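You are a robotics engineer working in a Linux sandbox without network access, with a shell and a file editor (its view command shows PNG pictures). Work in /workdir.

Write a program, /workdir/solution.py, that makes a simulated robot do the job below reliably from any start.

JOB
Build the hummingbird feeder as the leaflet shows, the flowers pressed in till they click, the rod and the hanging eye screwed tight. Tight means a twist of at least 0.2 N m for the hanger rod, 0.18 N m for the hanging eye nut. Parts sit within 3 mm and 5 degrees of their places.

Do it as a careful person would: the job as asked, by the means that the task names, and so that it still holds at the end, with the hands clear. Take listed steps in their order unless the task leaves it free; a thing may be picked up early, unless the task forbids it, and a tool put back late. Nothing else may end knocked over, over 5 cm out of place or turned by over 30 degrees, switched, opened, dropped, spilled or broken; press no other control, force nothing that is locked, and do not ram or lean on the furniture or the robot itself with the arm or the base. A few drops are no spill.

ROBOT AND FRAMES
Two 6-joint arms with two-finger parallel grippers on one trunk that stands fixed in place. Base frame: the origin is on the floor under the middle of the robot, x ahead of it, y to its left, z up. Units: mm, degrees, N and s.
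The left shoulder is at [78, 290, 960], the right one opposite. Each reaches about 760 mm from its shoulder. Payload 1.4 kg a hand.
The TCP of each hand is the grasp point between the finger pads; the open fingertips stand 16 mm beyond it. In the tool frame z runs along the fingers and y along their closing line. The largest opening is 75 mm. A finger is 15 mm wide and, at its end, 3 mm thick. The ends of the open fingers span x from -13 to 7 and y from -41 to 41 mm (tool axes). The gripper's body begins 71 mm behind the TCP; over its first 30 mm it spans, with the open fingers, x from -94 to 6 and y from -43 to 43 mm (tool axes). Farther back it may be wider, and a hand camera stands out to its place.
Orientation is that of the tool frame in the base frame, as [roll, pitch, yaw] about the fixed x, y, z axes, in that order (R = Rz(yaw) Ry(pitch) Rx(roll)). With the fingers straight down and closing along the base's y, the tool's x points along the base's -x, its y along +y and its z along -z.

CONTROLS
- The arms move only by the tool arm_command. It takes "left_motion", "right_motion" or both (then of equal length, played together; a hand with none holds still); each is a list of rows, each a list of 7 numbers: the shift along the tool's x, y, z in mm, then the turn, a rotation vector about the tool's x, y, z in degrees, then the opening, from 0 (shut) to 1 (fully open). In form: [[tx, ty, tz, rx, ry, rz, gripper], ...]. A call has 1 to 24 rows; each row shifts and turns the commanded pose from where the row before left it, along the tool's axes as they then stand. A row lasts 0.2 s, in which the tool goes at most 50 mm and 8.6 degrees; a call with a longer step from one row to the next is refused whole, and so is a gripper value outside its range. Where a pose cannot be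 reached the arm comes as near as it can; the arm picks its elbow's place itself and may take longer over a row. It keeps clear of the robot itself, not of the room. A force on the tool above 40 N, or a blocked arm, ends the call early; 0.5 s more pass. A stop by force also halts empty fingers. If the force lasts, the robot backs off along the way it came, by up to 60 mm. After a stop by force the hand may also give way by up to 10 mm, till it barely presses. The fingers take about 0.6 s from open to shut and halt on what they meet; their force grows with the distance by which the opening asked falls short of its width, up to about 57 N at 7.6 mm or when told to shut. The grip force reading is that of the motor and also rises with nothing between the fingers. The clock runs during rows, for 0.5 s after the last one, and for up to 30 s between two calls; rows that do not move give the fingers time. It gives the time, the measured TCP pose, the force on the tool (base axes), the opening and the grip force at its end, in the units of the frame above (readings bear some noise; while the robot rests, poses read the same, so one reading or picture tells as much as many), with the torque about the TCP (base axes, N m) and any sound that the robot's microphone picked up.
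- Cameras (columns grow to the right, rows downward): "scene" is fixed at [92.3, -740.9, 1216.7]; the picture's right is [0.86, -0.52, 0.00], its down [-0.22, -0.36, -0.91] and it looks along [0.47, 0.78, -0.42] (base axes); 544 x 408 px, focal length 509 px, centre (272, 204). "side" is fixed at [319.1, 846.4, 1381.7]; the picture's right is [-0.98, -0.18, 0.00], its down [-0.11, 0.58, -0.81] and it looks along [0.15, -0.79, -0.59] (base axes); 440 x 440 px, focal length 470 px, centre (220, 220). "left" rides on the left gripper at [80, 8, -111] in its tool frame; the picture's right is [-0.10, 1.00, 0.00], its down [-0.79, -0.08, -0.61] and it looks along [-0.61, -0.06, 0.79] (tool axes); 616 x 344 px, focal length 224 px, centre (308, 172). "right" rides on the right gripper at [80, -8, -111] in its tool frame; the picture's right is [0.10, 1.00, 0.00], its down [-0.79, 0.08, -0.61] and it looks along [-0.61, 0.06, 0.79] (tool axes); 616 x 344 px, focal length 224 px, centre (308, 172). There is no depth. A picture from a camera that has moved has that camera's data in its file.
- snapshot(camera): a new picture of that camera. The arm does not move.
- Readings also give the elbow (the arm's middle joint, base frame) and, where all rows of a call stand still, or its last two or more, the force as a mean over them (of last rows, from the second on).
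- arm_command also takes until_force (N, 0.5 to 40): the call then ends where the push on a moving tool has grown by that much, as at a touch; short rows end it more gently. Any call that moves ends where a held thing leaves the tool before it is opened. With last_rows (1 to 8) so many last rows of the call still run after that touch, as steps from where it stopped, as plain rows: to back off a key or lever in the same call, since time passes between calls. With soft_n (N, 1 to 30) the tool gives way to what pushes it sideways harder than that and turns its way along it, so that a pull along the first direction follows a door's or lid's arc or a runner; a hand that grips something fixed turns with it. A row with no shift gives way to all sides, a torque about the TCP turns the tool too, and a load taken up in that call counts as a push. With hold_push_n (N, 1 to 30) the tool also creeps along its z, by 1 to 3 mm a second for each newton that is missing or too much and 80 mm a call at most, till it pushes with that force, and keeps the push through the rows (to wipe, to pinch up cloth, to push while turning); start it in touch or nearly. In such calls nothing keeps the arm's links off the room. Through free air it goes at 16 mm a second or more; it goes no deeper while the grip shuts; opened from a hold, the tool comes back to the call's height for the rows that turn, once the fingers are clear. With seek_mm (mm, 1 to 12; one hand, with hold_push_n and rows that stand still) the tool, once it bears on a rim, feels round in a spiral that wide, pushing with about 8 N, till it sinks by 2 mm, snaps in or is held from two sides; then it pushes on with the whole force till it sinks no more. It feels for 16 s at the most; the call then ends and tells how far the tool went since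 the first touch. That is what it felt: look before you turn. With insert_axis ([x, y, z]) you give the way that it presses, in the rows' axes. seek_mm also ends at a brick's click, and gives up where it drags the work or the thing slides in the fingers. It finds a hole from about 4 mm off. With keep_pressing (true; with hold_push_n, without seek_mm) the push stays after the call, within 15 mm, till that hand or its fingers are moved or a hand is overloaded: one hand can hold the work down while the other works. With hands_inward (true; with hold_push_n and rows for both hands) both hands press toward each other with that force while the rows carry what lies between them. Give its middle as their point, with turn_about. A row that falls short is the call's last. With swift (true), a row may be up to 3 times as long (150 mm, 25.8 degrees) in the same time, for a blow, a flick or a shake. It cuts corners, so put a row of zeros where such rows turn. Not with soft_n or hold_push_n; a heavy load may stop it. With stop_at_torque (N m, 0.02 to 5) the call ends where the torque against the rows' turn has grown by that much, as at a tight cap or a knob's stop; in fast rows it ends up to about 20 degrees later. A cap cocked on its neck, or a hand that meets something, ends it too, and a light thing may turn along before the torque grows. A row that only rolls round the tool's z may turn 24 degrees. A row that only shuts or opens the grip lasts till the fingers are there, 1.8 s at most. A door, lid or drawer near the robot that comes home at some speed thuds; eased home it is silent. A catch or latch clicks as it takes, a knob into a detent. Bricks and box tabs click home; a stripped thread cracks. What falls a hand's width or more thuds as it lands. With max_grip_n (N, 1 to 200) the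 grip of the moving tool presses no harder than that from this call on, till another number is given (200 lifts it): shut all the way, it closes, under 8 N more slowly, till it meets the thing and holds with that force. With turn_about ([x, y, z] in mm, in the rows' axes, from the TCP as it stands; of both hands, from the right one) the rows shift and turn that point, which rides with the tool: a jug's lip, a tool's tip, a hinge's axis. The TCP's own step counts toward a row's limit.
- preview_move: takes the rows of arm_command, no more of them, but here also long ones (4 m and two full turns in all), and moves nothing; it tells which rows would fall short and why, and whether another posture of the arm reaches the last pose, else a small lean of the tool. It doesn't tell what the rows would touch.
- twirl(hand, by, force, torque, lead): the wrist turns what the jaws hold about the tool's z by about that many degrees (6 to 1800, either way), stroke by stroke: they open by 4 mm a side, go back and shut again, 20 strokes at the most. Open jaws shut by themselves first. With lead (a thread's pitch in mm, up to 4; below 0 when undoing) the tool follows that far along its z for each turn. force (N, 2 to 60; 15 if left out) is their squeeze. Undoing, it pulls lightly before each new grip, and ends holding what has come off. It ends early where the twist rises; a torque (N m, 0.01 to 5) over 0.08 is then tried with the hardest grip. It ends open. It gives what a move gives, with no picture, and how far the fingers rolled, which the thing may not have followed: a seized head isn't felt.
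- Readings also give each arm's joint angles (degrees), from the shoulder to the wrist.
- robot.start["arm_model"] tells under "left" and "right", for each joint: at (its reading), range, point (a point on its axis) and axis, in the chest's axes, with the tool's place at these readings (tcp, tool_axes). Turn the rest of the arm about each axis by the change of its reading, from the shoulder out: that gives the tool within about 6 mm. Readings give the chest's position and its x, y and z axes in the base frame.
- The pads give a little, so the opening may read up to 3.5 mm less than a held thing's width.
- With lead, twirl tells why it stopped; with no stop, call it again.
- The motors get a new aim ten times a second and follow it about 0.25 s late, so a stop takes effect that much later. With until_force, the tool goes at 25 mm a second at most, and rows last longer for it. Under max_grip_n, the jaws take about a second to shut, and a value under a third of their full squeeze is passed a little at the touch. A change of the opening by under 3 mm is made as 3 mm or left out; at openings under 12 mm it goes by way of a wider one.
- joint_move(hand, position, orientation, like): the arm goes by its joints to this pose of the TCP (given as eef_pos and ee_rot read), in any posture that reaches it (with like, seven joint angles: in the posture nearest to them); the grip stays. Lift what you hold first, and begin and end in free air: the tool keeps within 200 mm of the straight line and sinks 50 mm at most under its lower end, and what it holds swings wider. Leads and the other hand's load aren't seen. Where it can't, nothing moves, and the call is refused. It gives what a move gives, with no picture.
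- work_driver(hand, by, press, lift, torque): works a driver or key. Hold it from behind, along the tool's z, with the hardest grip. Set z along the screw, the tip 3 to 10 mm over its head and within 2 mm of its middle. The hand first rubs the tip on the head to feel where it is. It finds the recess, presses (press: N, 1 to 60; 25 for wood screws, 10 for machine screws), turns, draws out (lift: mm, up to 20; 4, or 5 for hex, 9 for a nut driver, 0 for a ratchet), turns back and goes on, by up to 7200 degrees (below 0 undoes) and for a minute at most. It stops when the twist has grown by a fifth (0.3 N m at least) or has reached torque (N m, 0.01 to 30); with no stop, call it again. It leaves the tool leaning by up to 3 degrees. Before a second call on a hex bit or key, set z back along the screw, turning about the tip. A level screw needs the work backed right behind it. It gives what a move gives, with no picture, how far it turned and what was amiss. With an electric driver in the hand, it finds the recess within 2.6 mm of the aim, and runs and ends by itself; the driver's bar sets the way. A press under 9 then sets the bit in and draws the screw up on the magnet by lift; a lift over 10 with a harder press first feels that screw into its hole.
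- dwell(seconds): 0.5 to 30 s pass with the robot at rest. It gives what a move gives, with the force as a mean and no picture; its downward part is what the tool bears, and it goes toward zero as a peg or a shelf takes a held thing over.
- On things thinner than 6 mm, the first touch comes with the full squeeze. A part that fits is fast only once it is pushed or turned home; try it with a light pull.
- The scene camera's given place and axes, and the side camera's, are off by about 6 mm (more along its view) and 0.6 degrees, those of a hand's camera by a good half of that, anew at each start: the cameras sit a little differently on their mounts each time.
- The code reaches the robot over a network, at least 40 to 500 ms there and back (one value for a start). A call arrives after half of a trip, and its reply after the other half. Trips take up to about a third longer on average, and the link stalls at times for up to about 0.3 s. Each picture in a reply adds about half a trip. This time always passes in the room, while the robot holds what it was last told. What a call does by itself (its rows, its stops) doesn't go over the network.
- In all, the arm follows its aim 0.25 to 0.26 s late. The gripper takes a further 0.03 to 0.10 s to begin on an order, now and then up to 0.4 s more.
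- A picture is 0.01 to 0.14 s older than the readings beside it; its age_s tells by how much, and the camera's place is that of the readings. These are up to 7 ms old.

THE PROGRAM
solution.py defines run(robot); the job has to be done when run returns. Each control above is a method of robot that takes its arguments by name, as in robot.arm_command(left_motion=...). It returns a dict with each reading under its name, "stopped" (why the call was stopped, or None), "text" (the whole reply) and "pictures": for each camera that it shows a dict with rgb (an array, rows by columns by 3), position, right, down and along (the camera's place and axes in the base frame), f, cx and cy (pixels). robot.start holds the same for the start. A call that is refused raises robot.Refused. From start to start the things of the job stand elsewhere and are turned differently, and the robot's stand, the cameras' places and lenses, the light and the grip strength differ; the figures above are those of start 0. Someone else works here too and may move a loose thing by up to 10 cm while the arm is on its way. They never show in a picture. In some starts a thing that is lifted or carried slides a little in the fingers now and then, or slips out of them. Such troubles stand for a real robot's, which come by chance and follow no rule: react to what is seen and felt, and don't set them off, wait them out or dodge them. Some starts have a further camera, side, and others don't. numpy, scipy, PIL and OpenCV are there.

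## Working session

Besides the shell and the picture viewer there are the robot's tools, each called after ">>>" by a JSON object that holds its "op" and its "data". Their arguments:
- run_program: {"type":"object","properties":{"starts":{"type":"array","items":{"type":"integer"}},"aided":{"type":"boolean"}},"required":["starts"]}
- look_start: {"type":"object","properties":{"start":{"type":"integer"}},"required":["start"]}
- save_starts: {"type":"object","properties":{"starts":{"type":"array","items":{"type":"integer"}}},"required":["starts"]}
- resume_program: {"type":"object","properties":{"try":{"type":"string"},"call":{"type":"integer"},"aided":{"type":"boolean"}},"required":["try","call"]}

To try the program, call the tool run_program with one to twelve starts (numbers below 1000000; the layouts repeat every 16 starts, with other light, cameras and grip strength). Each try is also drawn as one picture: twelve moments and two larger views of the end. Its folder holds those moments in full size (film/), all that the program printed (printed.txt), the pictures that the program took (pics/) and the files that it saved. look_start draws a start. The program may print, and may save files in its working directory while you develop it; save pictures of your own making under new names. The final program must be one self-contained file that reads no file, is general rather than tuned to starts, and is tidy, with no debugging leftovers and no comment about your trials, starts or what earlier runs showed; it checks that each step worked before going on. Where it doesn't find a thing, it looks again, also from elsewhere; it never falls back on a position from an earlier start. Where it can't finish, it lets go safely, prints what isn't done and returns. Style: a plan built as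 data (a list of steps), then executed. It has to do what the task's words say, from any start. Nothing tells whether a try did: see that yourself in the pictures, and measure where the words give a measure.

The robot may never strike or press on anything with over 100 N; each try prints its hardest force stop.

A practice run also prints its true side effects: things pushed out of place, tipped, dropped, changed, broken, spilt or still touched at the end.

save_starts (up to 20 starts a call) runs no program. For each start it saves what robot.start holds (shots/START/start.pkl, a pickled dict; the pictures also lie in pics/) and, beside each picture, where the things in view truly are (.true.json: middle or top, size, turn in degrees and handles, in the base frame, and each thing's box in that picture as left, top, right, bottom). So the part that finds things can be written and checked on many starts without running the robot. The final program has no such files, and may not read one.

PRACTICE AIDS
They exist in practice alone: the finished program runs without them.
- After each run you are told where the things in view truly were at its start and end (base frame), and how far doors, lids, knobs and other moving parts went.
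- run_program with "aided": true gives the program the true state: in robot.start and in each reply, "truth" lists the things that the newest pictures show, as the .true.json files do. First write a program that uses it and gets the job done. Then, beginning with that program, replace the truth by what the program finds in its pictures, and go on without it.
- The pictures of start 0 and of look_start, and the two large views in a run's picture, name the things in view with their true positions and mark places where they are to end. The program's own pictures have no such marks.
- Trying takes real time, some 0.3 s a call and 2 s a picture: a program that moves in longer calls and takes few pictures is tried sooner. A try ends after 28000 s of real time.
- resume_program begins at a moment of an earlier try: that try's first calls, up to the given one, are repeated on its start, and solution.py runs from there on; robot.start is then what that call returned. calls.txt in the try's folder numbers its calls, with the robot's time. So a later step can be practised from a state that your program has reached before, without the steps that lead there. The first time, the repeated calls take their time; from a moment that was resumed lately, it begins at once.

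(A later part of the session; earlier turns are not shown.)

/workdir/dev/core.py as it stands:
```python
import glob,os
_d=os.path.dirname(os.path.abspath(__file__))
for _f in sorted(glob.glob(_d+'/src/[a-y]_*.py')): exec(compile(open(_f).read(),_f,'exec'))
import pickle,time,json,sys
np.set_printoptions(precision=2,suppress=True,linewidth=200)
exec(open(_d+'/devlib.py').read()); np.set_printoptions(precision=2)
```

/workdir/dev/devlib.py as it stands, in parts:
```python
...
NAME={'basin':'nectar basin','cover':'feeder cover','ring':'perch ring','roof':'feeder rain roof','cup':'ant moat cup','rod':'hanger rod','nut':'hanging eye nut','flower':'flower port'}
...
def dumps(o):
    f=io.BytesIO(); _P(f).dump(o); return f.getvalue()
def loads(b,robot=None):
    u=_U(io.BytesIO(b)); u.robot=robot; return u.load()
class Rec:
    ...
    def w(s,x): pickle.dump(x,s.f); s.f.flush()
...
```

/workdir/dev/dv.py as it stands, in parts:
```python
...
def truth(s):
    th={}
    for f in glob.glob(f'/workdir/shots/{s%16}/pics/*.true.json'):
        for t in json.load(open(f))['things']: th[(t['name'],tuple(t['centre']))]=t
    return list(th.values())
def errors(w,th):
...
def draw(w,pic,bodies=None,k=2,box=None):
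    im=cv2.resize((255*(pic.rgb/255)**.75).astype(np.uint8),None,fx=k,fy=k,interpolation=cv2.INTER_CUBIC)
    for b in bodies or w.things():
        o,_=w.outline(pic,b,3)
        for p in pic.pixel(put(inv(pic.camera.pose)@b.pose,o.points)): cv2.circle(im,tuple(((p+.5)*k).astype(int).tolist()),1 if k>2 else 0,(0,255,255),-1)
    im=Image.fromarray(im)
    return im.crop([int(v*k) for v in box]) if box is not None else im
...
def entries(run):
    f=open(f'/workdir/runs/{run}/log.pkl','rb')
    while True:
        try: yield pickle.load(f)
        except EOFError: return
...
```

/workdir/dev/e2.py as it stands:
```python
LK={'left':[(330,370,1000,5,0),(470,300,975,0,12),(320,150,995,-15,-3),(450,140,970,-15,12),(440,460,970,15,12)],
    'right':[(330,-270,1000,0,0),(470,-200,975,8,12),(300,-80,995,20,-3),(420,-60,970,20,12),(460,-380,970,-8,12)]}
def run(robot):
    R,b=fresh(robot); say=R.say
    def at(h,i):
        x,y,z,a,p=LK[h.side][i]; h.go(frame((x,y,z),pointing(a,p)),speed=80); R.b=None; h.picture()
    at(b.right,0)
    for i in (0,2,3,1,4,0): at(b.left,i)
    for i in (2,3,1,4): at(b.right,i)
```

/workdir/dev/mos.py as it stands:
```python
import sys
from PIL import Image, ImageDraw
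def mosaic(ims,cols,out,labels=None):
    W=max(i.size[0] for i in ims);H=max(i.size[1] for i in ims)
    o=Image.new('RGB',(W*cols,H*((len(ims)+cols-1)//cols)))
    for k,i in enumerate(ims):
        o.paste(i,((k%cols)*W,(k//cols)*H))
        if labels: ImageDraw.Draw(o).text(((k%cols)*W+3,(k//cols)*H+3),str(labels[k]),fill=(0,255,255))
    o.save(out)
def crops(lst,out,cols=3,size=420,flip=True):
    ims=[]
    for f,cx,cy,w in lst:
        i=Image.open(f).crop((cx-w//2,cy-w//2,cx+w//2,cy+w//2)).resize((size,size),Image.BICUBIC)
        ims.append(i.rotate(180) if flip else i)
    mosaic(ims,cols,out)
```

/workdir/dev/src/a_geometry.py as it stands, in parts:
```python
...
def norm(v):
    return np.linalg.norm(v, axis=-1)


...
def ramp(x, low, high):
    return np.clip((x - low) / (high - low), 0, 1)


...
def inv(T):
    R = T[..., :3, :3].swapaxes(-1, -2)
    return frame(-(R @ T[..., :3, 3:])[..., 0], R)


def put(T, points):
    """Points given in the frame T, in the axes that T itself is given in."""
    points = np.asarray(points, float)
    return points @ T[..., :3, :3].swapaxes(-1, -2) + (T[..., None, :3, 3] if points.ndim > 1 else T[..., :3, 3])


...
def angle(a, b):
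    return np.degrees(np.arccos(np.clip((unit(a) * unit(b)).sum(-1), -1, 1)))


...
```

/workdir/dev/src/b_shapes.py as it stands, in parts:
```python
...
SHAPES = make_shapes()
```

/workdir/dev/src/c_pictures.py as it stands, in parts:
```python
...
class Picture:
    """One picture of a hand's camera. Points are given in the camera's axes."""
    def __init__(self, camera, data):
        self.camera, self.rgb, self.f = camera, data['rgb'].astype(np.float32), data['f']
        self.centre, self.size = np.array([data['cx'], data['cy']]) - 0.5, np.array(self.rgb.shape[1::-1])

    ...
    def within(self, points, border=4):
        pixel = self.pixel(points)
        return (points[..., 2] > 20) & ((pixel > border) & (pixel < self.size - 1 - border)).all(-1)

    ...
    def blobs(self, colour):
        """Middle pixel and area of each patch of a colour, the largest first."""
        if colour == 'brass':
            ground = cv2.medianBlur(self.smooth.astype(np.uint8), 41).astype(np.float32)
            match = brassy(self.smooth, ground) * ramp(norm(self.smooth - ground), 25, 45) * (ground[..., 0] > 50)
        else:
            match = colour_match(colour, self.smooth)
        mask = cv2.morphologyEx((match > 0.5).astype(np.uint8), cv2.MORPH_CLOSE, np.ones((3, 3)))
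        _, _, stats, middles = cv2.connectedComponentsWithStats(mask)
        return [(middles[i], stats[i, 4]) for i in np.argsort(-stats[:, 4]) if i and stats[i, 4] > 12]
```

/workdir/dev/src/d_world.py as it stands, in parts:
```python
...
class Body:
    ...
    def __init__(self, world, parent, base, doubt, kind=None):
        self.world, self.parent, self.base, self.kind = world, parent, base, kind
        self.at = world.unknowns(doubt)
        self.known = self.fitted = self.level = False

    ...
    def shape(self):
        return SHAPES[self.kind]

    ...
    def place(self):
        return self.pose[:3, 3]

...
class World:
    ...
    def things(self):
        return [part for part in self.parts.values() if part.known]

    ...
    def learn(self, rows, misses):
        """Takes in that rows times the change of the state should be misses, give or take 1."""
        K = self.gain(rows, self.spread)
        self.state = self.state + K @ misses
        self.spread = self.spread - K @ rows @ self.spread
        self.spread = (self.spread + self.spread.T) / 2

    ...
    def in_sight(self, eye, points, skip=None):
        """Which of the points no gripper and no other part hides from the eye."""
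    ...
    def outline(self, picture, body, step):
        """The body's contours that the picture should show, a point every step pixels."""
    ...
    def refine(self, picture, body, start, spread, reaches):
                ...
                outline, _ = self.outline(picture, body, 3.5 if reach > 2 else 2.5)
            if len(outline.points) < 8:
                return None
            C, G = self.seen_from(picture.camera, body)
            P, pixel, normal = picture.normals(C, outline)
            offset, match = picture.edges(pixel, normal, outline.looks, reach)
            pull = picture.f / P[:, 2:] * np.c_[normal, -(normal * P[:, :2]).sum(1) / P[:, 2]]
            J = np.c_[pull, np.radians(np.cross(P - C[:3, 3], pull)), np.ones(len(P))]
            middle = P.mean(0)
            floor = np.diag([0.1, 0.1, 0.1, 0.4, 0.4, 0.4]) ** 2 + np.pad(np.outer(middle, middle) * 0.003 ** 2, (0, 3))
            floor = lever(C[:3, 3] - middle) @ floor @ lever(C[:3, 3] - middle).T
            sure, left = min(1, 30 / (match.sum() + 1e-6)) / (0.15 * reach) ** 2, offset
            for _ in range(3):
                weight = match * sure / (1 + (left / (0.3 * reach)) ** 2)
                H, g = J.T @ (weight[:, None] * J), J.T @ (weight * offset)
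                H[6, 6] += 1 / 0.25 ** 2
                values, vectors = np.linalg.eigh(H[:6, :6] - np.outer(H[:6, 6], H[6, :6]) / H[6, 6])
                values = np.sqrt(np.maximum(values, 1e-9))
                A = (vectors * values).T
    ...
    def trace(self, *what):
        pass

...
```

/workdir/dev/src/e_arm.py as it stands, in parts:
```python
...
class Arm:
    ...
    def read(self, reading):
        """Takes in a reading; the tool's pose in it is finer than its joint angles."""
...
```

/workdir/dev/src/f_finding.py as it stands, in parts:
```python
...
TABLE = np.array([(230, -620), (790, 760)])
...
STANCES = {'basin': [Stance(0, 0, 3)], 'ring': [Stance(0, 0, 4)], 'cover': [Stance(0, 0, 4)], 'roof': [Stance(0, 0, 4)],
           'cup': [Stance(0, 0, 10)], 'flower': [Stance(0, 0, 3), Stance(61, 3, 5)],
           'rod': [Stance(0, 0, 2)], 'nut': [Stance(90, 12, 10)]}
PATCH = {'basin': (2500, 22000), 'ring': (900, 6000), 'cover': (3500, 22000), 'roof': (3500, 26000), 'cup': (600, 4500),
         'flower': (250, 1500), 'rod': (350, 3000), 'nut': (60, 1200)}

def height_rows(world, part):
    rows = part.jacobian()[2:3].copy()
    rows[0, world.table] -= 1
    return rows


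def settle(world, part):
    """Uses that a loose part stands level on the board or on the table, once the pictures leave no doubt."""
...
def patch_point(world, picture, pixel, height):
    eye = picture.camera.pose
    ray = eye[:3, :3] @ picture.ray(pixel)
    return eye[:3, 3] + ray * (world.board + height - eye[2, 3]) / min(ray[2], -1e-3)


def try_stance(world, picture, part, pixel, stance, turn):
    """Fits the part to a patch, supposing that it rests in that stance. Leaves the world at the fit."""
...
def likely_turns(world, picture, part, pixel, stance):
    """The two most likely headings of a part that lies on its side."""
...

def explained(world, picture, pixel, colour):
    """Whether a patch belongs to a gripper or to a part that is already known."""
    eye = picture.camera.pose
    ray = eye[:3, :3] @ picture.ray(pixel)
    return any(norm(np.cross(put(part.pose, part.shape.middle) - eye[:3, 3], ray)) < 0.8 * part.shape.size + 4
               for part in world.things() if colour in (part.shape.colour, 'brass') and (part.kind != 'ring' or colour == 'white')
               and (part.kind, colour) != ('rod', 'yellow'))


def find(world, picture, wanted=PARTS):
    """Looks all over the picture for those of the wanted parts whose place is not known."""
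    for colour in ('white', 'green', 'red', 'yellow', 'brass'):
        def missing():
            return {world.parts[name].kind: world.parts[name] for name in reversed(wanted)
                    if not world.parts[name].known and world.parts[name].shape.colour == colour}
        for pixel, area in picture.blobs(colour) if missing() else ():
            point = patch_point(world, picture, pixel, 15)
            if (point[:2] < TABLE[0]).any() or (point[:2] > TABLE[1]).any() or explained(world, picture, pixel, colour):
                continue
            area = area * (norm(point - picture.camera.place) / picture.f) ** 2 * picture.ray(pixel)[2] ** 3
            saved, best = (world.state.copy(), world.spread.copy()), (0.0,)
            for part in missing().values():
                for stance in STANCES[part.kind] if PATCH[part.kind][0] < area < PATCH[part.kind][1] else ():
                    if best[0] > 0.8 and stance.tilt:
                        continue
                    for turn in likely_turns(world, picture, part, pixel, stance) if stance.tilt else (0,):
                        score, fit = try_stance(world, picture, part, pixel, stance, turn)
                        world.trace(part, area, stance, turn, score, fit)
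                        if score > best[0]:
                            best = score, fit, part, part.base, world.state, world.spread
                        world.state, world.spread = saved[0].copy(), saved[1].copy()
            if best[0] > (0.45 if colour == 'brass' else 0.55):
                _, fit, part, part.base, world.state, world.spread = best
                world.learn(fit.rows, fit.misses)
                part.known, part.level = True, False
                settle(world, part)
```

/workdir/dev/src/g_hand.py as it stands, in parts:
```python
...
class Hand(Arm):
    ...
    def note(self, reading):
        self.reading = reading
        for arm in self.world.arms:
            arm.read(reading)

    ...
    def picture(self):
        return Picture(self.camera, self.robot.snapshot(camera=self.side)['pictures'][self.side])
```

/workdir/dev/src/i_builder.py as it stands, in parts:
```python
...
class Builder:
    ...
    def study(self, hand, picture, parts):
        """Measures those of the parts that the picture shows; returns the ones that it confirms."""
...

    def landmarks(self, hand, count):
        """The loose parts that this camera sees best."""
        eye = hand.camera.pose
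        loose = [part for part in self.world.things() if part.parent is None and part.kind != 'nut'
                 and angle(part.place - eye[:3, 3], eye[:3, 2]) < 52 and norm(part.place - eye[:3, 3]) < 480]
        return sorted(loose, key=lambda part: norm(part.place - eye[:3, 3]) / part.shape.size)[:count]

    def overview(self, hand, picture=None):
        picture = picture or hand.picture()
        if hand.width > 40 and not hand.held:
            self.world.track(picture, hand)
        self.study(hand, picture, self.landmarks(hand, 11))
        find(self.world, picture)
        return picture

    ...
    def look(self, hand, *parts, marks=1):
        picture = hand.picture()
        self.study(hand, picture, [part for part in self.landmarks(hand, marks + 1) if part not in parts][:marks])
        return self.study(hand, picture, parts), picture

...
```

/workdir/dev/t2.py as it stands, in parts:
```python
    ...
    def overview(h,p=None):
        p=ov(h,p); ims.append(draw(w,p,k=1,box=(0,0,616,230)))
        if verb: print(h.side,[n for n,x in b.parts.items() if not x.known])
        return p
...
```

```bash
cd /workdir/dev; cat > t3.py <<'E'
from dv import *
from multiprocessing import Pool
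ORDER='R0 L0 L2 L3 L1 L4 L0b R2 R3 R1 R4'.split()
def load(run):
    es=list(entries(run)); st=es[0][3]; out={}; last=None; i=0
    for e in es[1:]:
        if e[0]=='arm_command': last=e[3]
        else: out[ORDER[i]]=(last,e[3]['pictures']); i+=1
    return st,out
class Nul:
    def __init__(s,st): s.start=st
def one(a,verb=False):
    run,seq=a; st,D=load(run); b=Builder(Nul(st)); w=b.world; s=int(run.split('start')[1]); t0=time.process_time(); ims=[]
    if verb: w.trace=lambda part,area,stance,turn,score,fit: print('   try',part.kind,int(area),stance.tilt,turn,round(score,2),fit and (round(float(fit.quality),2),int(fit.count)),part.place.round())
    for k in seq:
        r,p=D[k]; h=b.left if k[0]=='L' else b.right; h.note(r); pic=Picture(h.camera,p[h.side]); b.overview(h,pic)
        if verb: ims.append(draw(w,pic,k=1,box=(0,0,616,250))); print(k,[n for n,x in b.parts.items() if not x.known])
    t=time.process_time()-t0; e=errors(w,truth(s)); v=np.array([x for x in e.values() if x is not None])
    if verb: mosaic(ims[:6],2,'/tmp/c.png')
    return f"{s} {t:.1f}s miss {[k for k,x in e.items() if x is None]} rms {np.sqrt(np.median(v**2,0)).round(1)} bad { {k:x.round().astype(int).tolist() for k,x in e.items() if x is not None and (np.abs(x)>[3,3,2.5,5]).any()} }"
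if __name__=='__main__':
    seq=sys.argv[1].split(','); runs=sorted(os.path.basename(p) for p in glob.glob('/workdir/runs/01[01]_*'))
    if len(sys.argv)>2: print(one(([r for r in runs if r.endswith('start'+sys.argv[2])][0],seq),True))
    else:
        for o in Pool(2).imap(one,[(r,seq) for r in runs]): print(o)
E
OMP_NUM_THREADS=1 OPENBLAS_NUM_THREADS=1 python3 t3.py L0,L1,L2,R2,R1,R0
```

```text
100 2.2s miss [] rms [0.3 0.8 0.3 0. ] bad {'cup': [6, -5, -5, 0], 'flower 4': [3, -1, -3, 0], 'nut': [-38, 55, 7, -6]}
101 2.5s miss [] rms [0.6 0.6 0.2 0. ] bad {'flower 3': [3, 0, -3, 0], 'flower 4': [3, -1, -4, 0], 'nut': [-281, 423, 0, 0]}
102 2.5s miss [] rms [0.6 1.5 0.2 0. ] bad {'nut': [2, -7, -6, 0]}
103 2.9s miss [] rms [2.7 2.4 0.3 0.1] bad {'cup': [5, -2, -2, 0], 'flower 2': [7, -9, -8, 69], 'flower 3': [7, -5, -6, 75], 'flower 4': [3, 4, -3, 0], 'nut': [105, 54, 9, -7]}
104 2.2s miss [] rms [0.5 1.4 0.4 0. ] bad {'flower 2': [6, 1, 6, 49], 'flower 3': [4, 1, -4, 0], 'flower 4': [5, -1, -5, 0], 'nut': [87, 82, 11, -8]}
105 11.4s miss ['nut'] rms [0.3 0.4 0.2 0. ] bad {'flower 4': [5, 6, 2, 58]}
106 3.0s miss [] rms [0.8 2.7 0.2 0.1] bad {'ring': [1, -3, 0, 0], 'cup': [3, 0, -3, 0], 'flower 3': [5, -4, -7, 75], 'flower 4': [5, 6, -5, 0], 'rod': [-1, -4, 0, 0], 'nut': [-55, 38, 5, 9]}
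107 5.1s miss [] rms [0.6 0.8 0.2 0. ] bad {'flower 4': [5, -2, -6, 0], 'nut': [1, -9, -6, 1]}
108 2.3s miss [] rms [1.2 0.9 1.  0.1] bad {'roof': [3, 1, -3, 0], 'cup': [5, -5, -4, 0], 'flower 3': [3, 1, -5, 81], 'flower 4': [2, -2, -3, 0]}
109 3.4s miss [] rms [1.  0.8 0.2 0.1] bad {'flower 2': [1, 10, 1, 58], 'flower 3': [5, -10, -7, 62], 'flower 4': [8, -6, -7, 66], 'nut': [3, -6, -4, 3]}
110 3.7s miss [] rms [0.8 1.2 0.3 0. ] bad {'flower 2': [4, -3, -5, 0], 'flower 3': [4, -8, -5, 66], 'flower 4': [5, -2, -4, 0], 'nut': [463, 13, 10, -4]}
111 3.4s miss [] rms [1.  1.1 0.6 0. ] bad {'flower 2': [6, -6, -7, 77], 'flower 3': [6, 2, -5, 82], 'flower 4': [5, -3, -4, 0], 'nut': [155, -76, 15, -31]}
112 4.3s miss [] rms [0.4 0.7 0.3 0. ] bad {'flower 4': [3, -1, -3, 0]}
113 3.2s miss [] rms [1.  0.7 0.4 0. ] bad {'cup': [7, -6, -6, 0], 'flower 3': [4, -1, -5, 80], 'flower 4': [5, -2, -5, 0]}
114 3.5s miss [] rms [1.3 0.8 0.3 0. ] bad {'flower 4': [6, -3, -6, 0], 'nut': [484, -47, 0, -5]}
115 5.4s miss [] rms [0.3 0.8 0.3 0. ] bad {'flower 3': [6, -5, -4, 0], 'flower 4': [-5, -7, 8, -7], 'nut': [0, -5, -4, 2]}
119 2.7s miss ['flower 4'] rms [0.7 1.1 0.3 0. ] bad {'nut': [108, 60, 8, -6]}
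123 6.1s miss [] rms [1.7 1.  0.3 0.1] bad {'flower 3': [4, -4, -6, 0], 'flower 4': [184, 14, 7, 3], 'nut': [-56, -122, -3, 6]}
127 3.1s miss [] rms [0.9 1.1 0.6 0. ] bad {'flower 2': [4, -5, -5, 78], 'flower 3': [6, 1, -5, 82], 'flower 4': [4, -3, -3, 0], 'nut': [157, -78, 15, -29]}
131 4.4s miss [] rms [1.  1.2 0.3 0.1] bad {'cup': [5, 3, -7, 4], 'flower 1': [0, 9, 4, 71], 'flower 3': [8, -11, -9, 67], 'flower 4': [4, 3, -4, 0], 'nut': [419, 278, 2, -9]}
```

```bash
cd /workdir/dev; rm -f /tmp/c.png; python3 t3.py L0,L1,L2,R2,R1,R0 113
```

```text
   try basin 10534 0 0 0.84 (0.85, 153) [421. 233. 742.]
   try cup 3504 0 0 0.28 (0.32, 26) [396.  51. 743.]
   try ring 3504 0 0 0.88 (0.91, 198) [420.  37. 743.]
   try cup 1637 0 0 0.59 (0.6, 43) [589.  60. 744.]
   try roof 11848 0 0 0.53 (0.82, 82) [427. 524. 745.]
   try cover 11848 0 0 0.87 (0.92, 130) [428. 516. 745.]
   try roof 6335 0 0 0.94 (0.94, 40) [650. 450. 744.]
   try flower 493 0 0 0.58 (0.59, 26) [312. 308. 744.]
   try flower 493 61 210.0 0.43 (0.48, 21) [323. 290. 747.]
   try flower 493 61 60.0 0.39 (0.42, 13) [297. 315. 747.]
   try flower 710 0 0 0.72 (0.74, 32) [560. 298. 745.]
   try flower 710 61 240.0 0.36 (0.66, 28) [583. 287. 748.]
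   try flower 710 61 285.0 0.42 (0.56, 24) [585. 301. 748.]
   try flower 691 0 0 0.69 (0.7, 30) [644. 233. 745.]
   try flower 691 61 255.0 0.07 (0.73, 32) [670. 225. 748.]
   try flower 691 61 45.0 0.75 (0.88, 23) [640. 242. 748.]
   try rod 1834 0 0 0.23 (0.29, 19) [274. 194. 745.]
   try nut 724 90 165.0 0.34 (0.41, 11) [315. 627. 757.]
   try nut 724 90 0.0 0.37 (0.39, 10) [317. 647. 757.]
   try rod 724 0 0 0.2 (0.25, 12) [314. 624. 745.]
   try rod 1440 0 0 0.97 (1.0, 35) [ 434. -198.  745.]
   try nut 901 90 240.0 0.0 None [542. 203. 756.]
   try nut 901 90 15.0 0.0 None [530. 218. 756.]
   try nut 202 90 165.0 0.21 (0.23, 11) [359. 360. 756.]
   try nut 202 90 240.0 0.15 (0.3, 14) [371. 365. 756.]
   try nut 113 90 180.0 0.18 (0.21, 9) [356. 574. 756.]
   try nut 113 90 255.0 0.13 (0.14, 6) [365. 582. 756.]
   try nut 124 90 240.0 0.14 (0.16, 7) [352. 450. 756.]
   try nut 124 90 285.0 0.11 (0.12, 5) [353. 457. 756.]
   try nut 213 90 285.0 0.0 None [542. 454. 756.]
   try nut 213 90 120.0 0.0 None [522. 450. 756.]
   try nut 94 90 180.0 0.19 (0.23, 8) [324. 245. 756.]
   try nut 94 90 270.0 0.1 (0.2, 9) [334. 255. 756.]
   try nut 213 90 330.0 0.28 (0.3, 11) [668. 640. 756.]
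   try nut 213 90 60.0 0.33 (0.43, 13) [654. 637. 756.]
   try nut 77 90 270.0 0.02 (0.19, 9) [326. 174. 756.]
   try nut 77 90 0.0 0.22 (0.23, 10) [316. 184. 756.]
   try nut 255 90 165.0 0.14 (0.25, 9) [ 723. -206.  756.]
   try nut 255 90 330.0 0.19 (0.28, 10) [ 730. -188.  756.]
   try nut 225 90 60.0 0.42 (0.45, 10) [ 738. -239.  756.]
   try nut 225 90 240.0 0.23 (0.28, 9) [ 755. -249.  756.]
   try nut 106 90 45.0 0.0 None [661.  50. 756.]
   try nut 106 90 210.0 0.0 None [673.  34. 756.]
L0 ['flower 4', 'nut']
   try flower 747 0 0 0.85 (0.87, 38) [612. 180. 742.]
   try nut 422 90 255.0 0.79 (0.8, 24) [ 548. -220.  754.]
   try nut 422 90 315.0 0.43 (0.46, 12) [ 545. -210.  754.]
L1 []
L2 []
R2 []
R1 []
R0 []
113 6.5s miss [] rms [1.  0.7 0.4 0. ] bad {'cup': [7, -6, -6, 0], 'flower 3': [4, -1, -5, 80], 'flower 4': [5, -2, -5, 0]}
```

View /tmp/c.png

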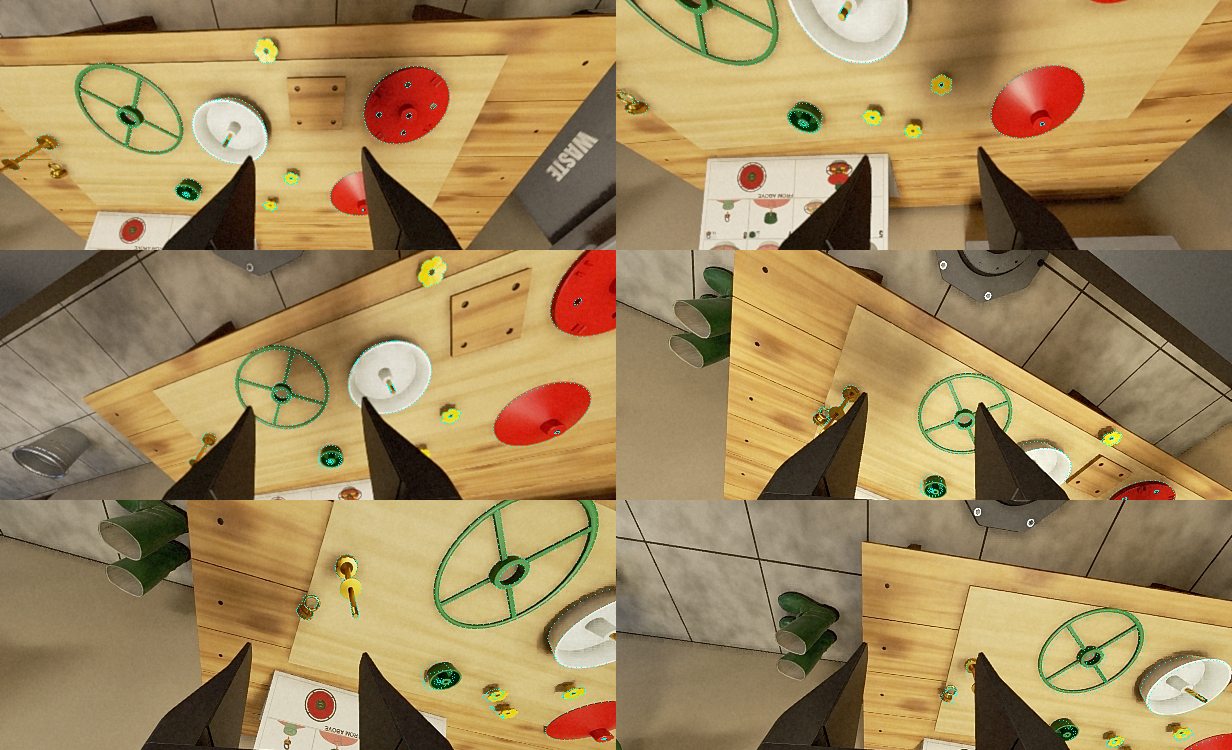

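```bash
cd /workdir/dev; cat > /tmp/a.py <<'E'
from t3 import *
st,D=load('011_start113'); b=Builder(Nul(st)); w=b.world; th=truth(113)
tr=w.track
def track(pic,body,*a,**k):
    f=tr(pic,body,*a,**k)
    if not isinstance(body,Arm):
        c=b.parts['cup']; r=height_rows(w,c)
        print('  ',body.kind,f and (round(float(f.quality),2),int(f.count)),'cup above %.1f +- %.1f'%(c.place[2]-w.board,np.sqrt(r@w.spread@r.T).item()),'d',int(norm(body.place-pic.camera.place)))
    return f
w.track=track
for k in 'L0,L1,L2,R2,R1,R0'.split(','):
    r,p=D[k]; h=b.left if k[0]=='L' else b.right; h.note(r); pic=Picture(h.camera,p[h.side]); b.overview(h,pic); c=b.parts['cup']; r=height_rows(w,c)
    print(k,errors(w,th)['cup'],'cup above %.1f +- %.1f'%(c.place[2]-w.board,np.sqrt(r@w.spread@r.T).item()),w.state[h.offset])
E
python3 - < /tmp/a.py
```

```text
L0 [ 6.44 -5.43 -5.61  0.05] cup above -6.2 +- 2.7 [ 0.26 -0.47 -0.55 -1.94 -2.44 -5.84]
   basin (0.88, 116) cup above -6.2 +- 2.7 d 347
   roof (0.97, 98) cup above -6.2 +- 2.6 d 449
   flower (0.53, 23) cup above -6.2 +- 2.6 d 379
   flower (0.53, 14) cup above -6.1 +- 2.6 d 424
L1 [ 6.14 -5.41 -5.56  0.05] cup above -6.1 +- 2.6 [ 0.95 -0.24 -0.72 -2.63 -2.4  -2.11]
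   ring (0.91, 235) cup above -6.3 +- 2.6 d 431
   basin (0.83, 156) cup above -6.3 +- 2.6 d 419
   flower (0.81, 35) cup above -6.5 +- 2.6 d 400
L2 [ 6.16 -5.37 -5.57  0.04] cup above -6.1 +- 2.6 [ 0.64 -0.23 -0.44 -2.47 -2.63 -1.87]
   ring (0.91, 200) cup above -6.1 +- 2.6 d 431
   rod (0.94, 34) cup above -6.3 +- 2.6 d 431
R2 [ 6.81 -6.13 -6.35  0.05] cup above -6.4 +- 2.6 [-1.95  0.56  0.27  3.7   2.35 -1.45]
   rod (0.85, 60) cup above -6.2 +- 2.6 d 343
   ring (0.9, 220) cup above -6.3 +- 2.6 d 422
R1 [ 6.81 -6.11 -6.29  0.05] cup above -6.3 +- 2.6 [-1.98  0.54  0.72  4.28  2.32 -1.27]
   rod None cup above -6.3 +- 2.6 d 445
R0 [ 6.81 -6.1  -6.29  0.05] cup above -6.3 +- 2.6 [-2.01  0.54  0.72  4.26  2.25 -1.34]
```

```bash
cd /workdir/dev; python3 - <<'E'
import re
p='src/d_world.py'; s=open(p).read()
s=s.replace("""            middle = P.mean(0)
            floor = np.diag([0.1, 0.1, 0.1, 0.4, 0.4, 0.4]) ** 2 + np.pad(np.outer(middle, middle) * 0.003 ** 2, (0, 3))
""","""            middle, scale = P.mean(0), max(0.003, 0.25 / norm(pixel - pixel.mean(0)).mean())
            floor = np.diag([0.1, 0.1, 0.1, 0.4, 0.4, 0.4]) ** 2 + np.pad(np.outer(middle, middle) * scale ** 2, (0, 3))
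""")
s=s.replace("self.known = self.fitted = self.level = False","self.known = self.sure = self.fitted = self.level = False")
open(p,'w').write(s)
p='src/f_finding.py'; s=open(p).read()
i=s.index("def explained")
s=s[:i]+'''def explained(world, picture, pixel, colour):
    """Whether a patch belongs to a part that is already accounted for."""
    eye = picture.camera.pose
    ray = eye[:3, :3] @ picture.ray(pixel)
    for part in world.things():
        if part.sure and colour in (part.shape.colour, 'brass') and (part.kind, colour) != ('ring', 'brass') or (part.kind, colour) == ('rod', 'yellow'):
            if norm(np.cross(put(part.pose, part.shape.cloud) - eye[:3, 3], ray)).min() < 7 or (
                    part.kind == 'ring' and norm(np.cross(part.place - eye[:3, 3], ray)) < 30):
                return True
    return False


def candidates(world, picture, part):
    """The ways in which the part may lie in the picture, the best first. The world stays as it was."""
    found, saved = [], (part.base, world.state.copy(), world.spread.copy())
    for pixel, area in picture.blobs(part.shape.colour):
        point = patch_point(world, picture, pixel, 15)
        distance = norm(point - picture.camera.place)
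        area = area * (distance / picture.f) ** 2 * picture.ray(pixel)[2] ** 3
        low, high, farthest = PATCH[part.kind]
        if (not low < area < high or distance > farthest or (point[:2] < TABLE[0]).any() or (point[:2] > TABLE[1]).any()
                or explained(world, picture, pixel, part.shape.colour)):
            continue
        strayed = norm((point - part.place)[:2]) if part.known else 0
        best = (0.0,)
        for stance in STANCES[part.kind]:
            doubt = 0.15 * ramp(distance, 200, 400) * (stance is not STANCES[part.kind][0]) + 0.001 * strayed
            for turn in () if best[0] > 0.75 else likely_turns(world, picture, part, pixel, stance) if stance.tilt else (0,):
                score = try_stance(world, picture, part, pixel, stance, turn)[0] - doubt
                world.trace(part, area, stance, turn, score, distance)
                best = max(best, (score, pixel, stance, turn), key=lambda option: option[0])
                part.base, world.state, world.spread = saved[0], saved[1].copy(), saved[2].copy()
        found.append(best)
    return sorted((option for option in found if option[0] > 0.55), key=lambda option: -option[0])


def find(world, picture):
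    """Looks all over the picture for the loose parts whose place is not sure."""
    for kinds in (['basin'], ['ring'], ['cover', 'roof'], ['cup'], ['rod'], ['flower'], ['nut']):
        def missing(kind):
            return [part for part in world.parts.values() if part.kind == kind and not part.sure and part.parent is None]
        options = [(*option, kind) for kind in kinds for part in missing(kind)[:1] for option in candidates(world, picture, part)]
        for _, pixel, stance, turn, kind in sorted(options, key=lambda option: -option[0]):
            if missing(kind) and not explained(world, picture, pixel, SHAPES[kind].colour):
                point = patch_point(world, picture, pixel, 15)
                part = min(missing(kind), key=lambda part: norm(part.place - point) if part.known else 60)
                saved = part.base, world.state.copy(), world.spread.copy()
                score, fit = try_stance(world, picture, part, pixel, stance, turn)
                if score > 0.45:
                    world.learn(fit.rows, fit.misses)
                    part.known, part.sure, part.level = True, True, False
                    settle(world, part)
                else:
                    part.base, world.state, world.spread = saved
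'''
s=s.replace("""PATCH = {'basin': (2500, 22000), 'ring': (900, 6000), 'cover': (3500, 22000), 'roof': (3500, 26000), 'cup': (600, 4500),
         'flower': (250, 1500), 'rod': (350, 3000), 'nut': (60, 1200)}""","""PATCH = {'basin': (2500, 22000, 650), 'ring': (900, 6000, 650), 'cover': (3500, 22000, 650), 'roof': (3500, 26000, 650),
         'cup': (600, 4500, 560), 'flower': (250, 1500, 520), 'rod': (350, 3000, 560), 'nut': (60, 1200, 450)}""")
open(p,'w').write(s)
p='src/c_pictures.py'; s=open(p).read()
s=s.replace("""        self.centre, self.size =""","""        self.patches = {}
        self.centre, self.size =""")
s=s.replace("""        \"\"\"Middle pixel and area of each patch of a colour, the largest first.\"\"\"
""","""        \"\"\"Middle pixel and area of each patch of a colour, the largest first.\"\"\"
""")
s=s.replace("        self.patches = {}\n","")
open(p,'w').write(s)
p='src/i_builder.py'; s=open(p).read()
s=s.replace("""        loose = [part for part in self.world.things() if part.parent is None and part.kind != 'nut'
                 and angle(part.place - eye[:3, 3], eye[:3, 2]) < 52 and norm(part.place - eye[:3, 3]) < 480]""","""        loose = [part for part in self.world.things() if part.parent is None and picture.within(put(inv(eye), part.place))
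                 and norm(part.place - eye[:3, 3]) < PATCH[part.kind][2] - 40]""").replace("def landmarks(self, hand, count)","def landmarks(self, picture)").replace("        eye = hand.camera.pose\n        loose","        eye = picture.camera.pose\n        loose").replace("/ part.shape.size)[:count]","/ part.shape.size)")
s=s.replace("self.study(hand, picture, self.landmarks(hand, 11))\n","""for part in self.landmarks(picture):
            if self.study(hand, picture, [part]):
                part.sure = True
            elif self.world.outline(picture, part, 8)[1] > 0.7:
                part.sure = False
""")
s=s.replace("self.landmarks(hand, marks + 1) if part not in parts]","self.landmarks(picture) if part not in parts and part.kind != 'nut']")
open(p,'w').write(s)
p='t3.py'; s=open(p).read()
s=s.replace("fit and (round(float(fit.quality),2),int(fit.count))","int(fit)").replace("if not x.known])\n    t=","if not x.sure])\n    t=")
open(p,'w').write(s)
E
export OMP_NUM_THREADS=1 OPENBLAS_NUM_THREADS=1; python3 t3.py L0,L1,L2,R2,R1,R0
```

```text
100 6.4s miss [] rms [0.3 0.8 0.2 0. ] bad {'flower 4': [3, -1, -2, 0], 'nut': [-224, -29, 7, 0]}
101 4.0s miss [] rms [0.3 0.2 0.3 0. ] bad {'flower 1': [3, 1, -3, 0], 'flower 4': [3, -1, -3, 0], 'nut': [-280, 422, -2, 2]}
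102 5.9s miss [] rms [0.3 0.2 0.2 0. ] bad {'nut': [0, -2, -3, -2]}
103 6.2s miss [] rms [0.7 1.2 0.3 0. ] bad {'flower 4': [-40, -78, -6, 68], 'nut': [-1, -1, 5, 3]}
104 6.2s miss ['nut'] rms [0.3 0.6 0.2 0. ] bad {'flower 3': [3, 0, -3, 0], 'flower 4': [3, -1, -3, 0]}
105 6.8s miss ['flower 4'] rms [0.4 0.4 0.2 0. ] bad {'nut': [81, 300, -1, -3]}
106 6.2s miss ['nut'] rms [0.5 0.3 0.2 0. ] bad {'flower 3': [3, 1, -3, 0], 'flower 4': [2, -3, -3, 0]}
107 6.3s miss [] rms [0.7 0.6 0.1 0. ] bad {'flower 3': [2, -1, -3, 0], 'flower 4': [-9, 17, 9, -61]}
108 3.9s miss [] rms [0.6 0.6 0.6 0. ] bad {'roof': [3, 1, -3, 0], 'nut': [0, -3, -3, 7]}
109 6.1s miss [] rms [0.3 0.5 0.2 0. ] bad {'flower 1': [4, -2, -3, 0], 'nut': [1, -2, -3, -1]}
110 6.6s miss ['nut'] rms [0.5 1.  0.3 0. ] bad {'flower 2': [1, 3, -2, 0], 'flower 3': [3, -2, -3, 0], 'flower 4': [4, -2, -3, 0]}
111 6.8s miss ['nut'] rms [0.6 0.5 0.3 0. ] bad {'flower 2': [3, -3, -3, 0], 'flower 3': [3, -2, -3, 0]}
112 5.8s miss [] rms [0.5 0.7 0.2 0. ] bad {}
113 4.5s miss [] rms [0.7 0.5 0.2 0. ] bad {'flower 3': [2, -1, -3, 0], 'flower 4': [2, -1, -3, 0], 'nut': [2, -1, -4, 4]}
114 5.0s miss [] rms [0.6 0.6 0.2 0. ] bad {'flower 3': [3, -1, -3, 0], 'flower 4': [3, 0, -3, 0]}
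115 7.7s miss ['flower 3', 'flower 4', 'nut'] rms [0.2 0.4 0.2 0. ] bad {'cup': [2, 0, -3, 0]}
119 7.4s miss ['flower 4', 'nut'] rms [0.7 0.7 0.1 0. ] bad {}
123 6.8s miss [] rms [0.9 0.8 1.1 0.1] bad {'cup': [0, 1, -3, 0], 'flower 2': [-2, 1, 3, 0], 'flower 3': [1, -2, -3, 0], 'flower 4': [183, 15, 7, 3], 'nut': [0, -2, -5, 5]}
127 4.7s miss [] rms [0.9 0.8 0.2 0. ] bad {'flower 2': [4, 1, -3, 0], 'flower 3': [2, -3, -3, 0], 'flower 4': [3, -2, -3, 0], 'nut': [-1, 1, 8, -25]}
131 5.6s miss ['flower 3', 'flower 4', 'nut'] rms [0.3 0.5 0.2 0. ] bad {'cup': [4, 1, -4, 0]}
```

```bash
cd /workdir/dev; export OMP_NUM_THREADS=1 OPENBLAS_NUM_THREADS=1; sed -i 's/np.abs(x)>\[3,3,2.5,5\]/np.abs(x)>[6,6,6,12]/' t3.py; python3 t3.py L0,L1,L3,R0,R1,R3 | grep -v "miss \[\].*bad {}"; for s in 101 100; do python3 t3.py L0,L1,L3,R0,R1,R3 $s | grep -E "^[LR]|try nut" | awk '/^[LR]/ || $6>0.5'; done; rm /tmp/c.png;  python3 t3.py L0,L1,L3,R0,R1,R3 115 | grep -E "^[LR]|try flower"
```

```text
100 4.8s miss ['nut'] rms [0.2 0.4 0.2 0. ] bad {}
101 3.3s miss [] rms [0.4 0.5 0.2 0. ] bad {'nut': [-280, 421, -1, 2]}
103 5.6s miss [] rms [0.4 0.6 0.2 0. ] bad {'flower 4': [-40, -77, -6, 68]}
104 4.6s miss ['nut'] rms [0.3 0.3 0.2 0. ] bad {'flower 2': [-3, 1, 6, 0]}
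105 5.7s miss ['nut'] rms [0.2 0.3 0.5 0. ] bad {}
106 5.0s miss ['nut'] rms [0.3 0.2 0.2 0. ] bad {}
107 5.2s miss ['flower 4'] rms [0.3 0.5 0.2 0. ] bad {}
110 5.3s miss ['nut'] rms [0.1 0.3 0.1 0. ] bad {}
111 4.3s miss [] rms [0.4 0.5 0.2 0. ] bad {'nut': [-1, -5, 7, -11]}
113 4.5s miss [] rms [0.5 0.3 0.3 0. ] bad {'flower 2': [-2, 1, 7, 0]}
115 6.7s miss ['flower 4', 'nut'] rms [0.4 0.7 0.4 0. ] bad {}
119 6.1s miss ['flower 4', 'nut'] rms [0.4 0.8 0.2 0. ] bad {}
123 6.5s miss ['flower 4', 'nut'] rms [0.4 0.5 0.1 0. ] bad {}
127 6.0s miss ['nut'] rms [0.4 0.6 0.2 0. ] bad {}
131 6.3s miss ['flower 4', 'nut'] rms [0.2 0.8 0.5 0. ] bad {}
   try nut 706 90 0.0 0.59 376 [284. 259. 756.]
L0 ['ring', 'flower 4', 'rod']
L1 ['flower 1', 'rod']
L3 []
R0 []
R1 []
R3 []
L0 ['cup', 'flower 4', 'rod', 'nut']
L1 ['rod', 'nut']
L3 ['rod', 'nut']
R0 ['nut']
R1 ['nut']
R3 ['nut']
   try flower 681 0 0 0.92 453 [457. 196. 739.]
   try flower 362 0 0 0.28 410 [329. 193. 739.]
   try flower 362 61 150.0 0.33 410 [322. 173. 742.]
   try flower 362 61 240.0 0.38 410 [347. 179. 742.]
L0 ['ring', 'roof', 'cup', 'flower 2', 'flower 3', 'flower 4', 'rod', 'nut']
L1 ['ring', 'cup', 'flower 2', 'flower 3', 'flower 4', 'rod', 'nut']
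   try flower 636 0 0 0.96 393 [368. -65. 740.]
   try flower 646 0 0 0.76 481 [666.  -8. 740.]
L3 ['cup', 'flower 4', 'rod', 'nut']
   try flower 627 0 0 0.05 420 [ 471. -291.  742.]
   try flower 627 61 210.0 -0.08 420 [ 485. -307.  745.]
   try flower 627 61 30.0 -0.05 420 [ 467. -275.  745.]
   try flower 395 0 0 0.05 448 [ 506. -197.  742.]
   try flower 395 61 45.0 -0.07 448 [ 499. -182.  745.]
   try flower 395 61 180.0 -0.0 448 [ 512. -213.  745.]
R0 ['flower 4', 'rod', 'nut']
R1 ['flower 4', 'nut']
   try flower 340 0 0 0.08 404 [343. 163. 741.]
   try flower 340 61 255.0 0.52 404 [361. 165. 744.]
   try flower 340 61 300.0 0.08 404 [359. 179. 744.]
R3 ['flower 4', 'nut']
```

View /tmp/c.png

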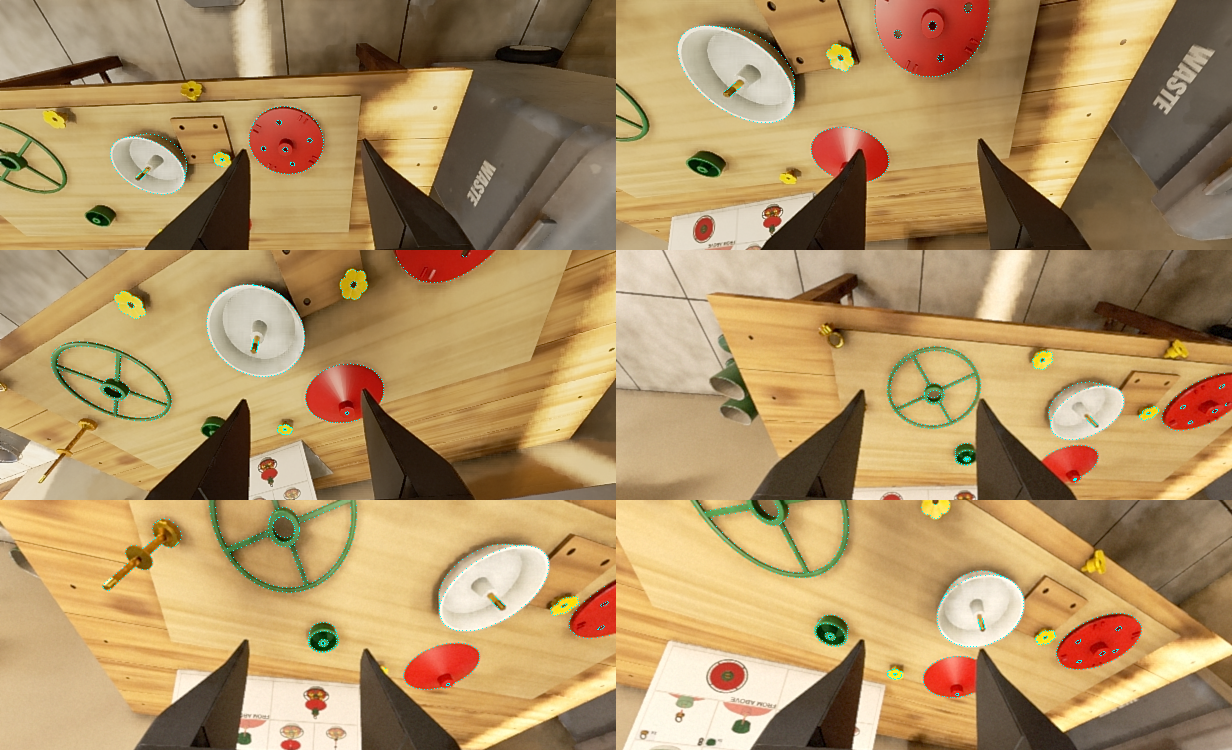

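```bash
cd /workdir/dev; export OMP_NUM_THREADS=1 OPENBLAS_NUM_THREADS=1; rm /tmp/c.png; cat > /tmp/a.py <<'E'
from t3 import *
ims=[]
for run,kind in (('011_start115','flower'),('010_start103','flower'),('010_start107','flower'),('010_start100','nut'),('010_start104','nut'),('010_start105','nut'),('010_start106','nut'),('010_start110','nut'),('011_start115','nut'),('011_start127','nut')):
    st,D=load(run); b=Builder(Nul(st)); w=b.world; th=truth(int(run[-3:])); t=[t for t in th if t['name']==NAME[kind] and t['tilt']>30][0]; o=[]
    for k in 'L0,L1,L3,L2,R0,R1,R3,R2,R4'.split(','):
        r,p=D[k]; h=b.left if k[0]=='L' else b.right; h.note(r); pic=Picture(h.camera,p[h.side]); b.overview(h,pic); errors(w,th)
        c=put(inv(w.G@h.camera.pose),t['centre'])
        if pic.within(c,10): u=pic.pixel(c); o.append((norm(c),draw(w,pic,k=5,box=(*(u-22),*(u+22)))))
    o.sort(key=lambda x:x[0]); ims+=[x[1] for x in o[:2]]; print(run,[int(x[0]) for x in o[:2]])
mosaic(ims,6,'/tmp/c.png')
E
python3 - < /tmp/a.py
```

```text
011_start115 [380, 423]
010_start103 [337, 368]
010_start107 [393, 436]
010_start100 [366, 381]
010_start104 [396, 433]
010_start105 [383, 390]
010_start106 [372, 406]
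010_start110 [326, 438]
011_start115 [395, 478]
011_start127 [385, 421]
```

View /tmp/c.png

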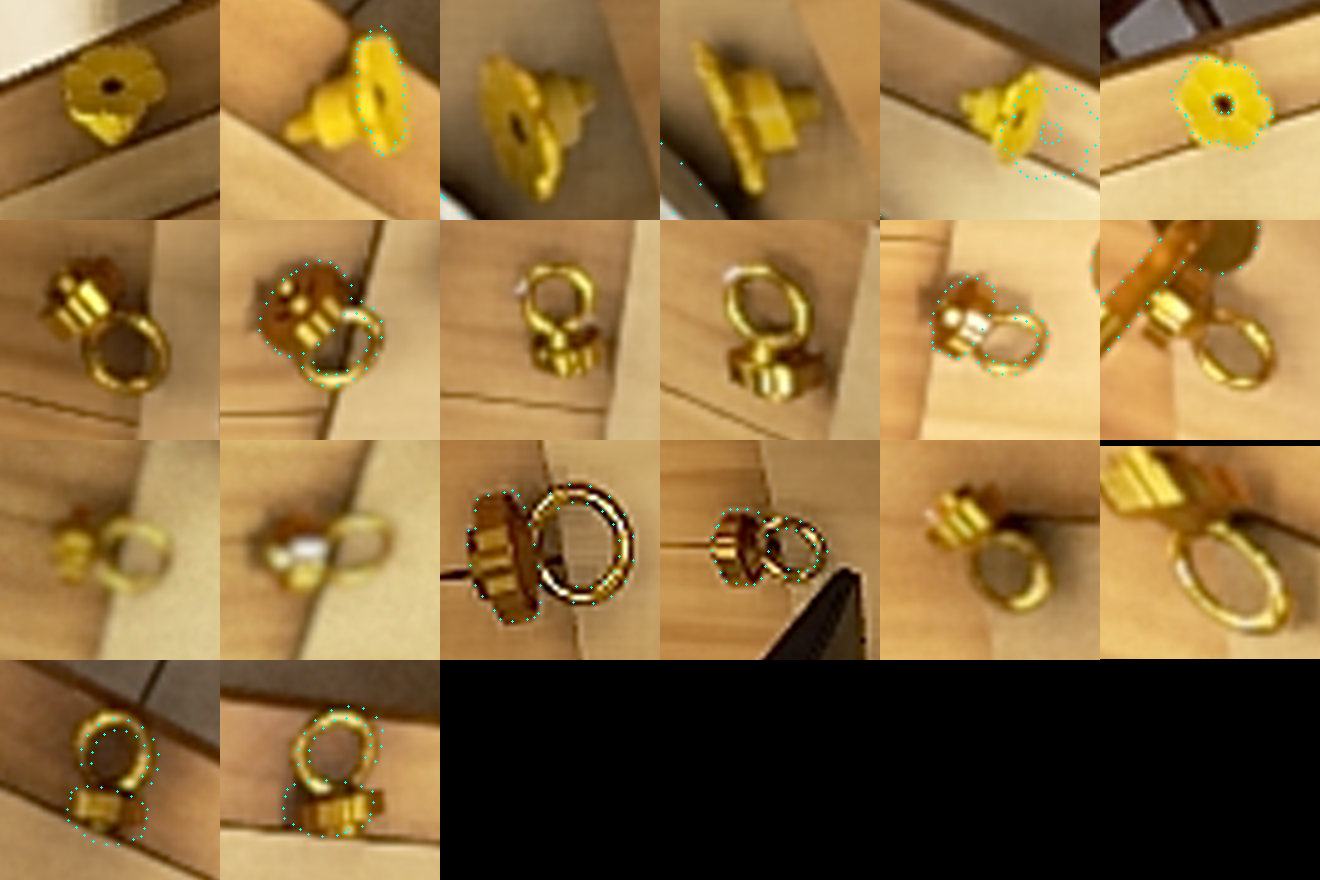

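```bash
cd /workdir/dev; export OMP_NUM_THREADS=1 OPENBLAS_NUM_THREADS=1; cat > nutdata.py <<'E'
from t3 import *
def job(run):
    st,D=load(run); b=Builder(Nul(st)); w=b.world; th=truth(int(run[-3:])); out=[]
    PATCH['nut']=(0,0,0)
    for k in 'L0,L1,L3,L2,R0,R1,R3,R2,R4,L4,L0b'.split(','):
        r,p=D[k]; h=b.left if k[0]=='L' else b.right; h.note(r); pic=Picture(h.camera,p[h.side]); b.overview(h,pic); errors(w,th)
        t=[t for t in th if t['name']==NAME['nut']][0]
        out.append((run,k,dumps(b),p[h.side],put(inv(w.G),t['centre']),t))
    return out
if __name__=='__main__':
    runs=sorted(os.path.basename(p) for p in glob.glob('/workdir/runs/01[01]_*'))
    import __main__
    pickle.dump(sum(Pool(2).map(job,runs),[]),open('/tmp/nut.pkl','wb'))
E
sed -i 's/^class Nul:/class Nul(Rec):/' t3.py; time python3 nutdata.py; cat > /tmp/a.py <<'E'
from t3 import *
rows=[]
for run,k,bb,p,c,t in pickle.load(open('/tmp/nut.pkl','rb')):
    b=loads(bb); w=b.world; h=b.left if k[0]=='L' else b.right; pic=Picture(h.camera,p)
    sm=pic.smooth; ground=cv2.medianBlur(sm.astype(np.uint8),41).astype(np.float32); small=cv2.medianBlur(pic.rgb.astype(np.uint8),9).astype(np.float32)
    vis=pic.within(put(inv(h.camera.pose),c),12) and w.in_sight(h.camera.place,c[None]+np.array([[0,0,0],[15,0,0],[-15,0,0],[0,15,0],[0,-15,0]])).all() and norm(c-h.camera.place)<520; got=0
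    for pixel,area in pic.blobs('brass'):
        pt=patch_point(w,pic,pixel,10); d=norm(pt-h.camera.place); a=area*(d/pic.f)**2*pic.ray(pixel)[2]**3
        if d>520 or (pt[:2]<TABLE[0]).any() or (pt[:2]>TABLE[1]).any() or explained(w,pic,pixel,'brass') or not 40<a<1500: continue
        x,y=pixel.round().astype(int); r=int(14*pic.f/d)+1; sl=(slice(max(0,y-r),y+r+1),slice(max(0,x-r),x+r+1))
        P=sm[sl]; g=np.log(P.sum(-1)+40); gx,gy=np.gradient(g); ev=np.linalg.eigvalsh([[ (gx*gx).mean(),(gx*gy).mean()],[(gx*gy).mean(),(gy*gy).mean()]])
        sat=np.percentile((P[...,1]-P[...,2])/(P[...,0]+15)-((ground[sl][...,1]-ground[sl][...,2])/(ground[sl][...,0]+15)),85)
        true=norm((pt-c)[:2])<28; got|=true
        rows.append((true,d,a,np.sqrt(ev[0])*100,np.sqrt(ev[0]/ev[1]),sat*100,int(run[-3:])))
    if vis and not got: print('no blob',run,k,int(norm(c-h.camera.place)))
r=np.array(rows,float); pickle.dump(r,open('/tmp/r.pkl','wb'))
for t in (1,0):
    x=r[r[:,0]==t]; print(t,len(x)); print(np.percentile(x[:,1:6],[1,5,25,50,75,95,99],axis=0))
E
python3 - < /tmp/a.py
```

```text
no blob 010_start100 R4 381
no blob 010_start105 R1 390
no blob 010_start106 R4 406
no blob 010_start111 R2 386
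no blob 011_start113 R4 400
no blob 011_start127 R2 385
1 80
[[ 317.94   46.52    5.56    0.47    1.93]
 [ 320.08   59.65    6.58    0.55    5.73]
 [ 386.44  331.07    9.41    0.68    9.3 ]
 [ 417.45  469.97   10.79    0.75   13.8 ]
 [ 462.87  612.65   12.83    0.83   16.77]
 [ 514.12  803.18   17.44    0.9    19.78]
 [ 517.4  1074.81   19.76    0.94   21.4 ]]
0 1631
[[ 322.98   40.89    0.71    0.06   -6.4 ]
 [ 348.83   43.51    1.08    0.09   -1.96]
 [ 383.78   64.37    2.16    0.15    0.53]
 [ 429.12  118.06    4.54    0.3     1.81]
 [ 462.6   293.05    8.74    0.48    8.22]
 [ 504.62  923.14   13.96    0.76   40.89]
 [ 516.38 1285.8    17.75    0.89   57.4 ]]
real	0m52.918s
user	1m31.500s
sys	0m4.777s
```

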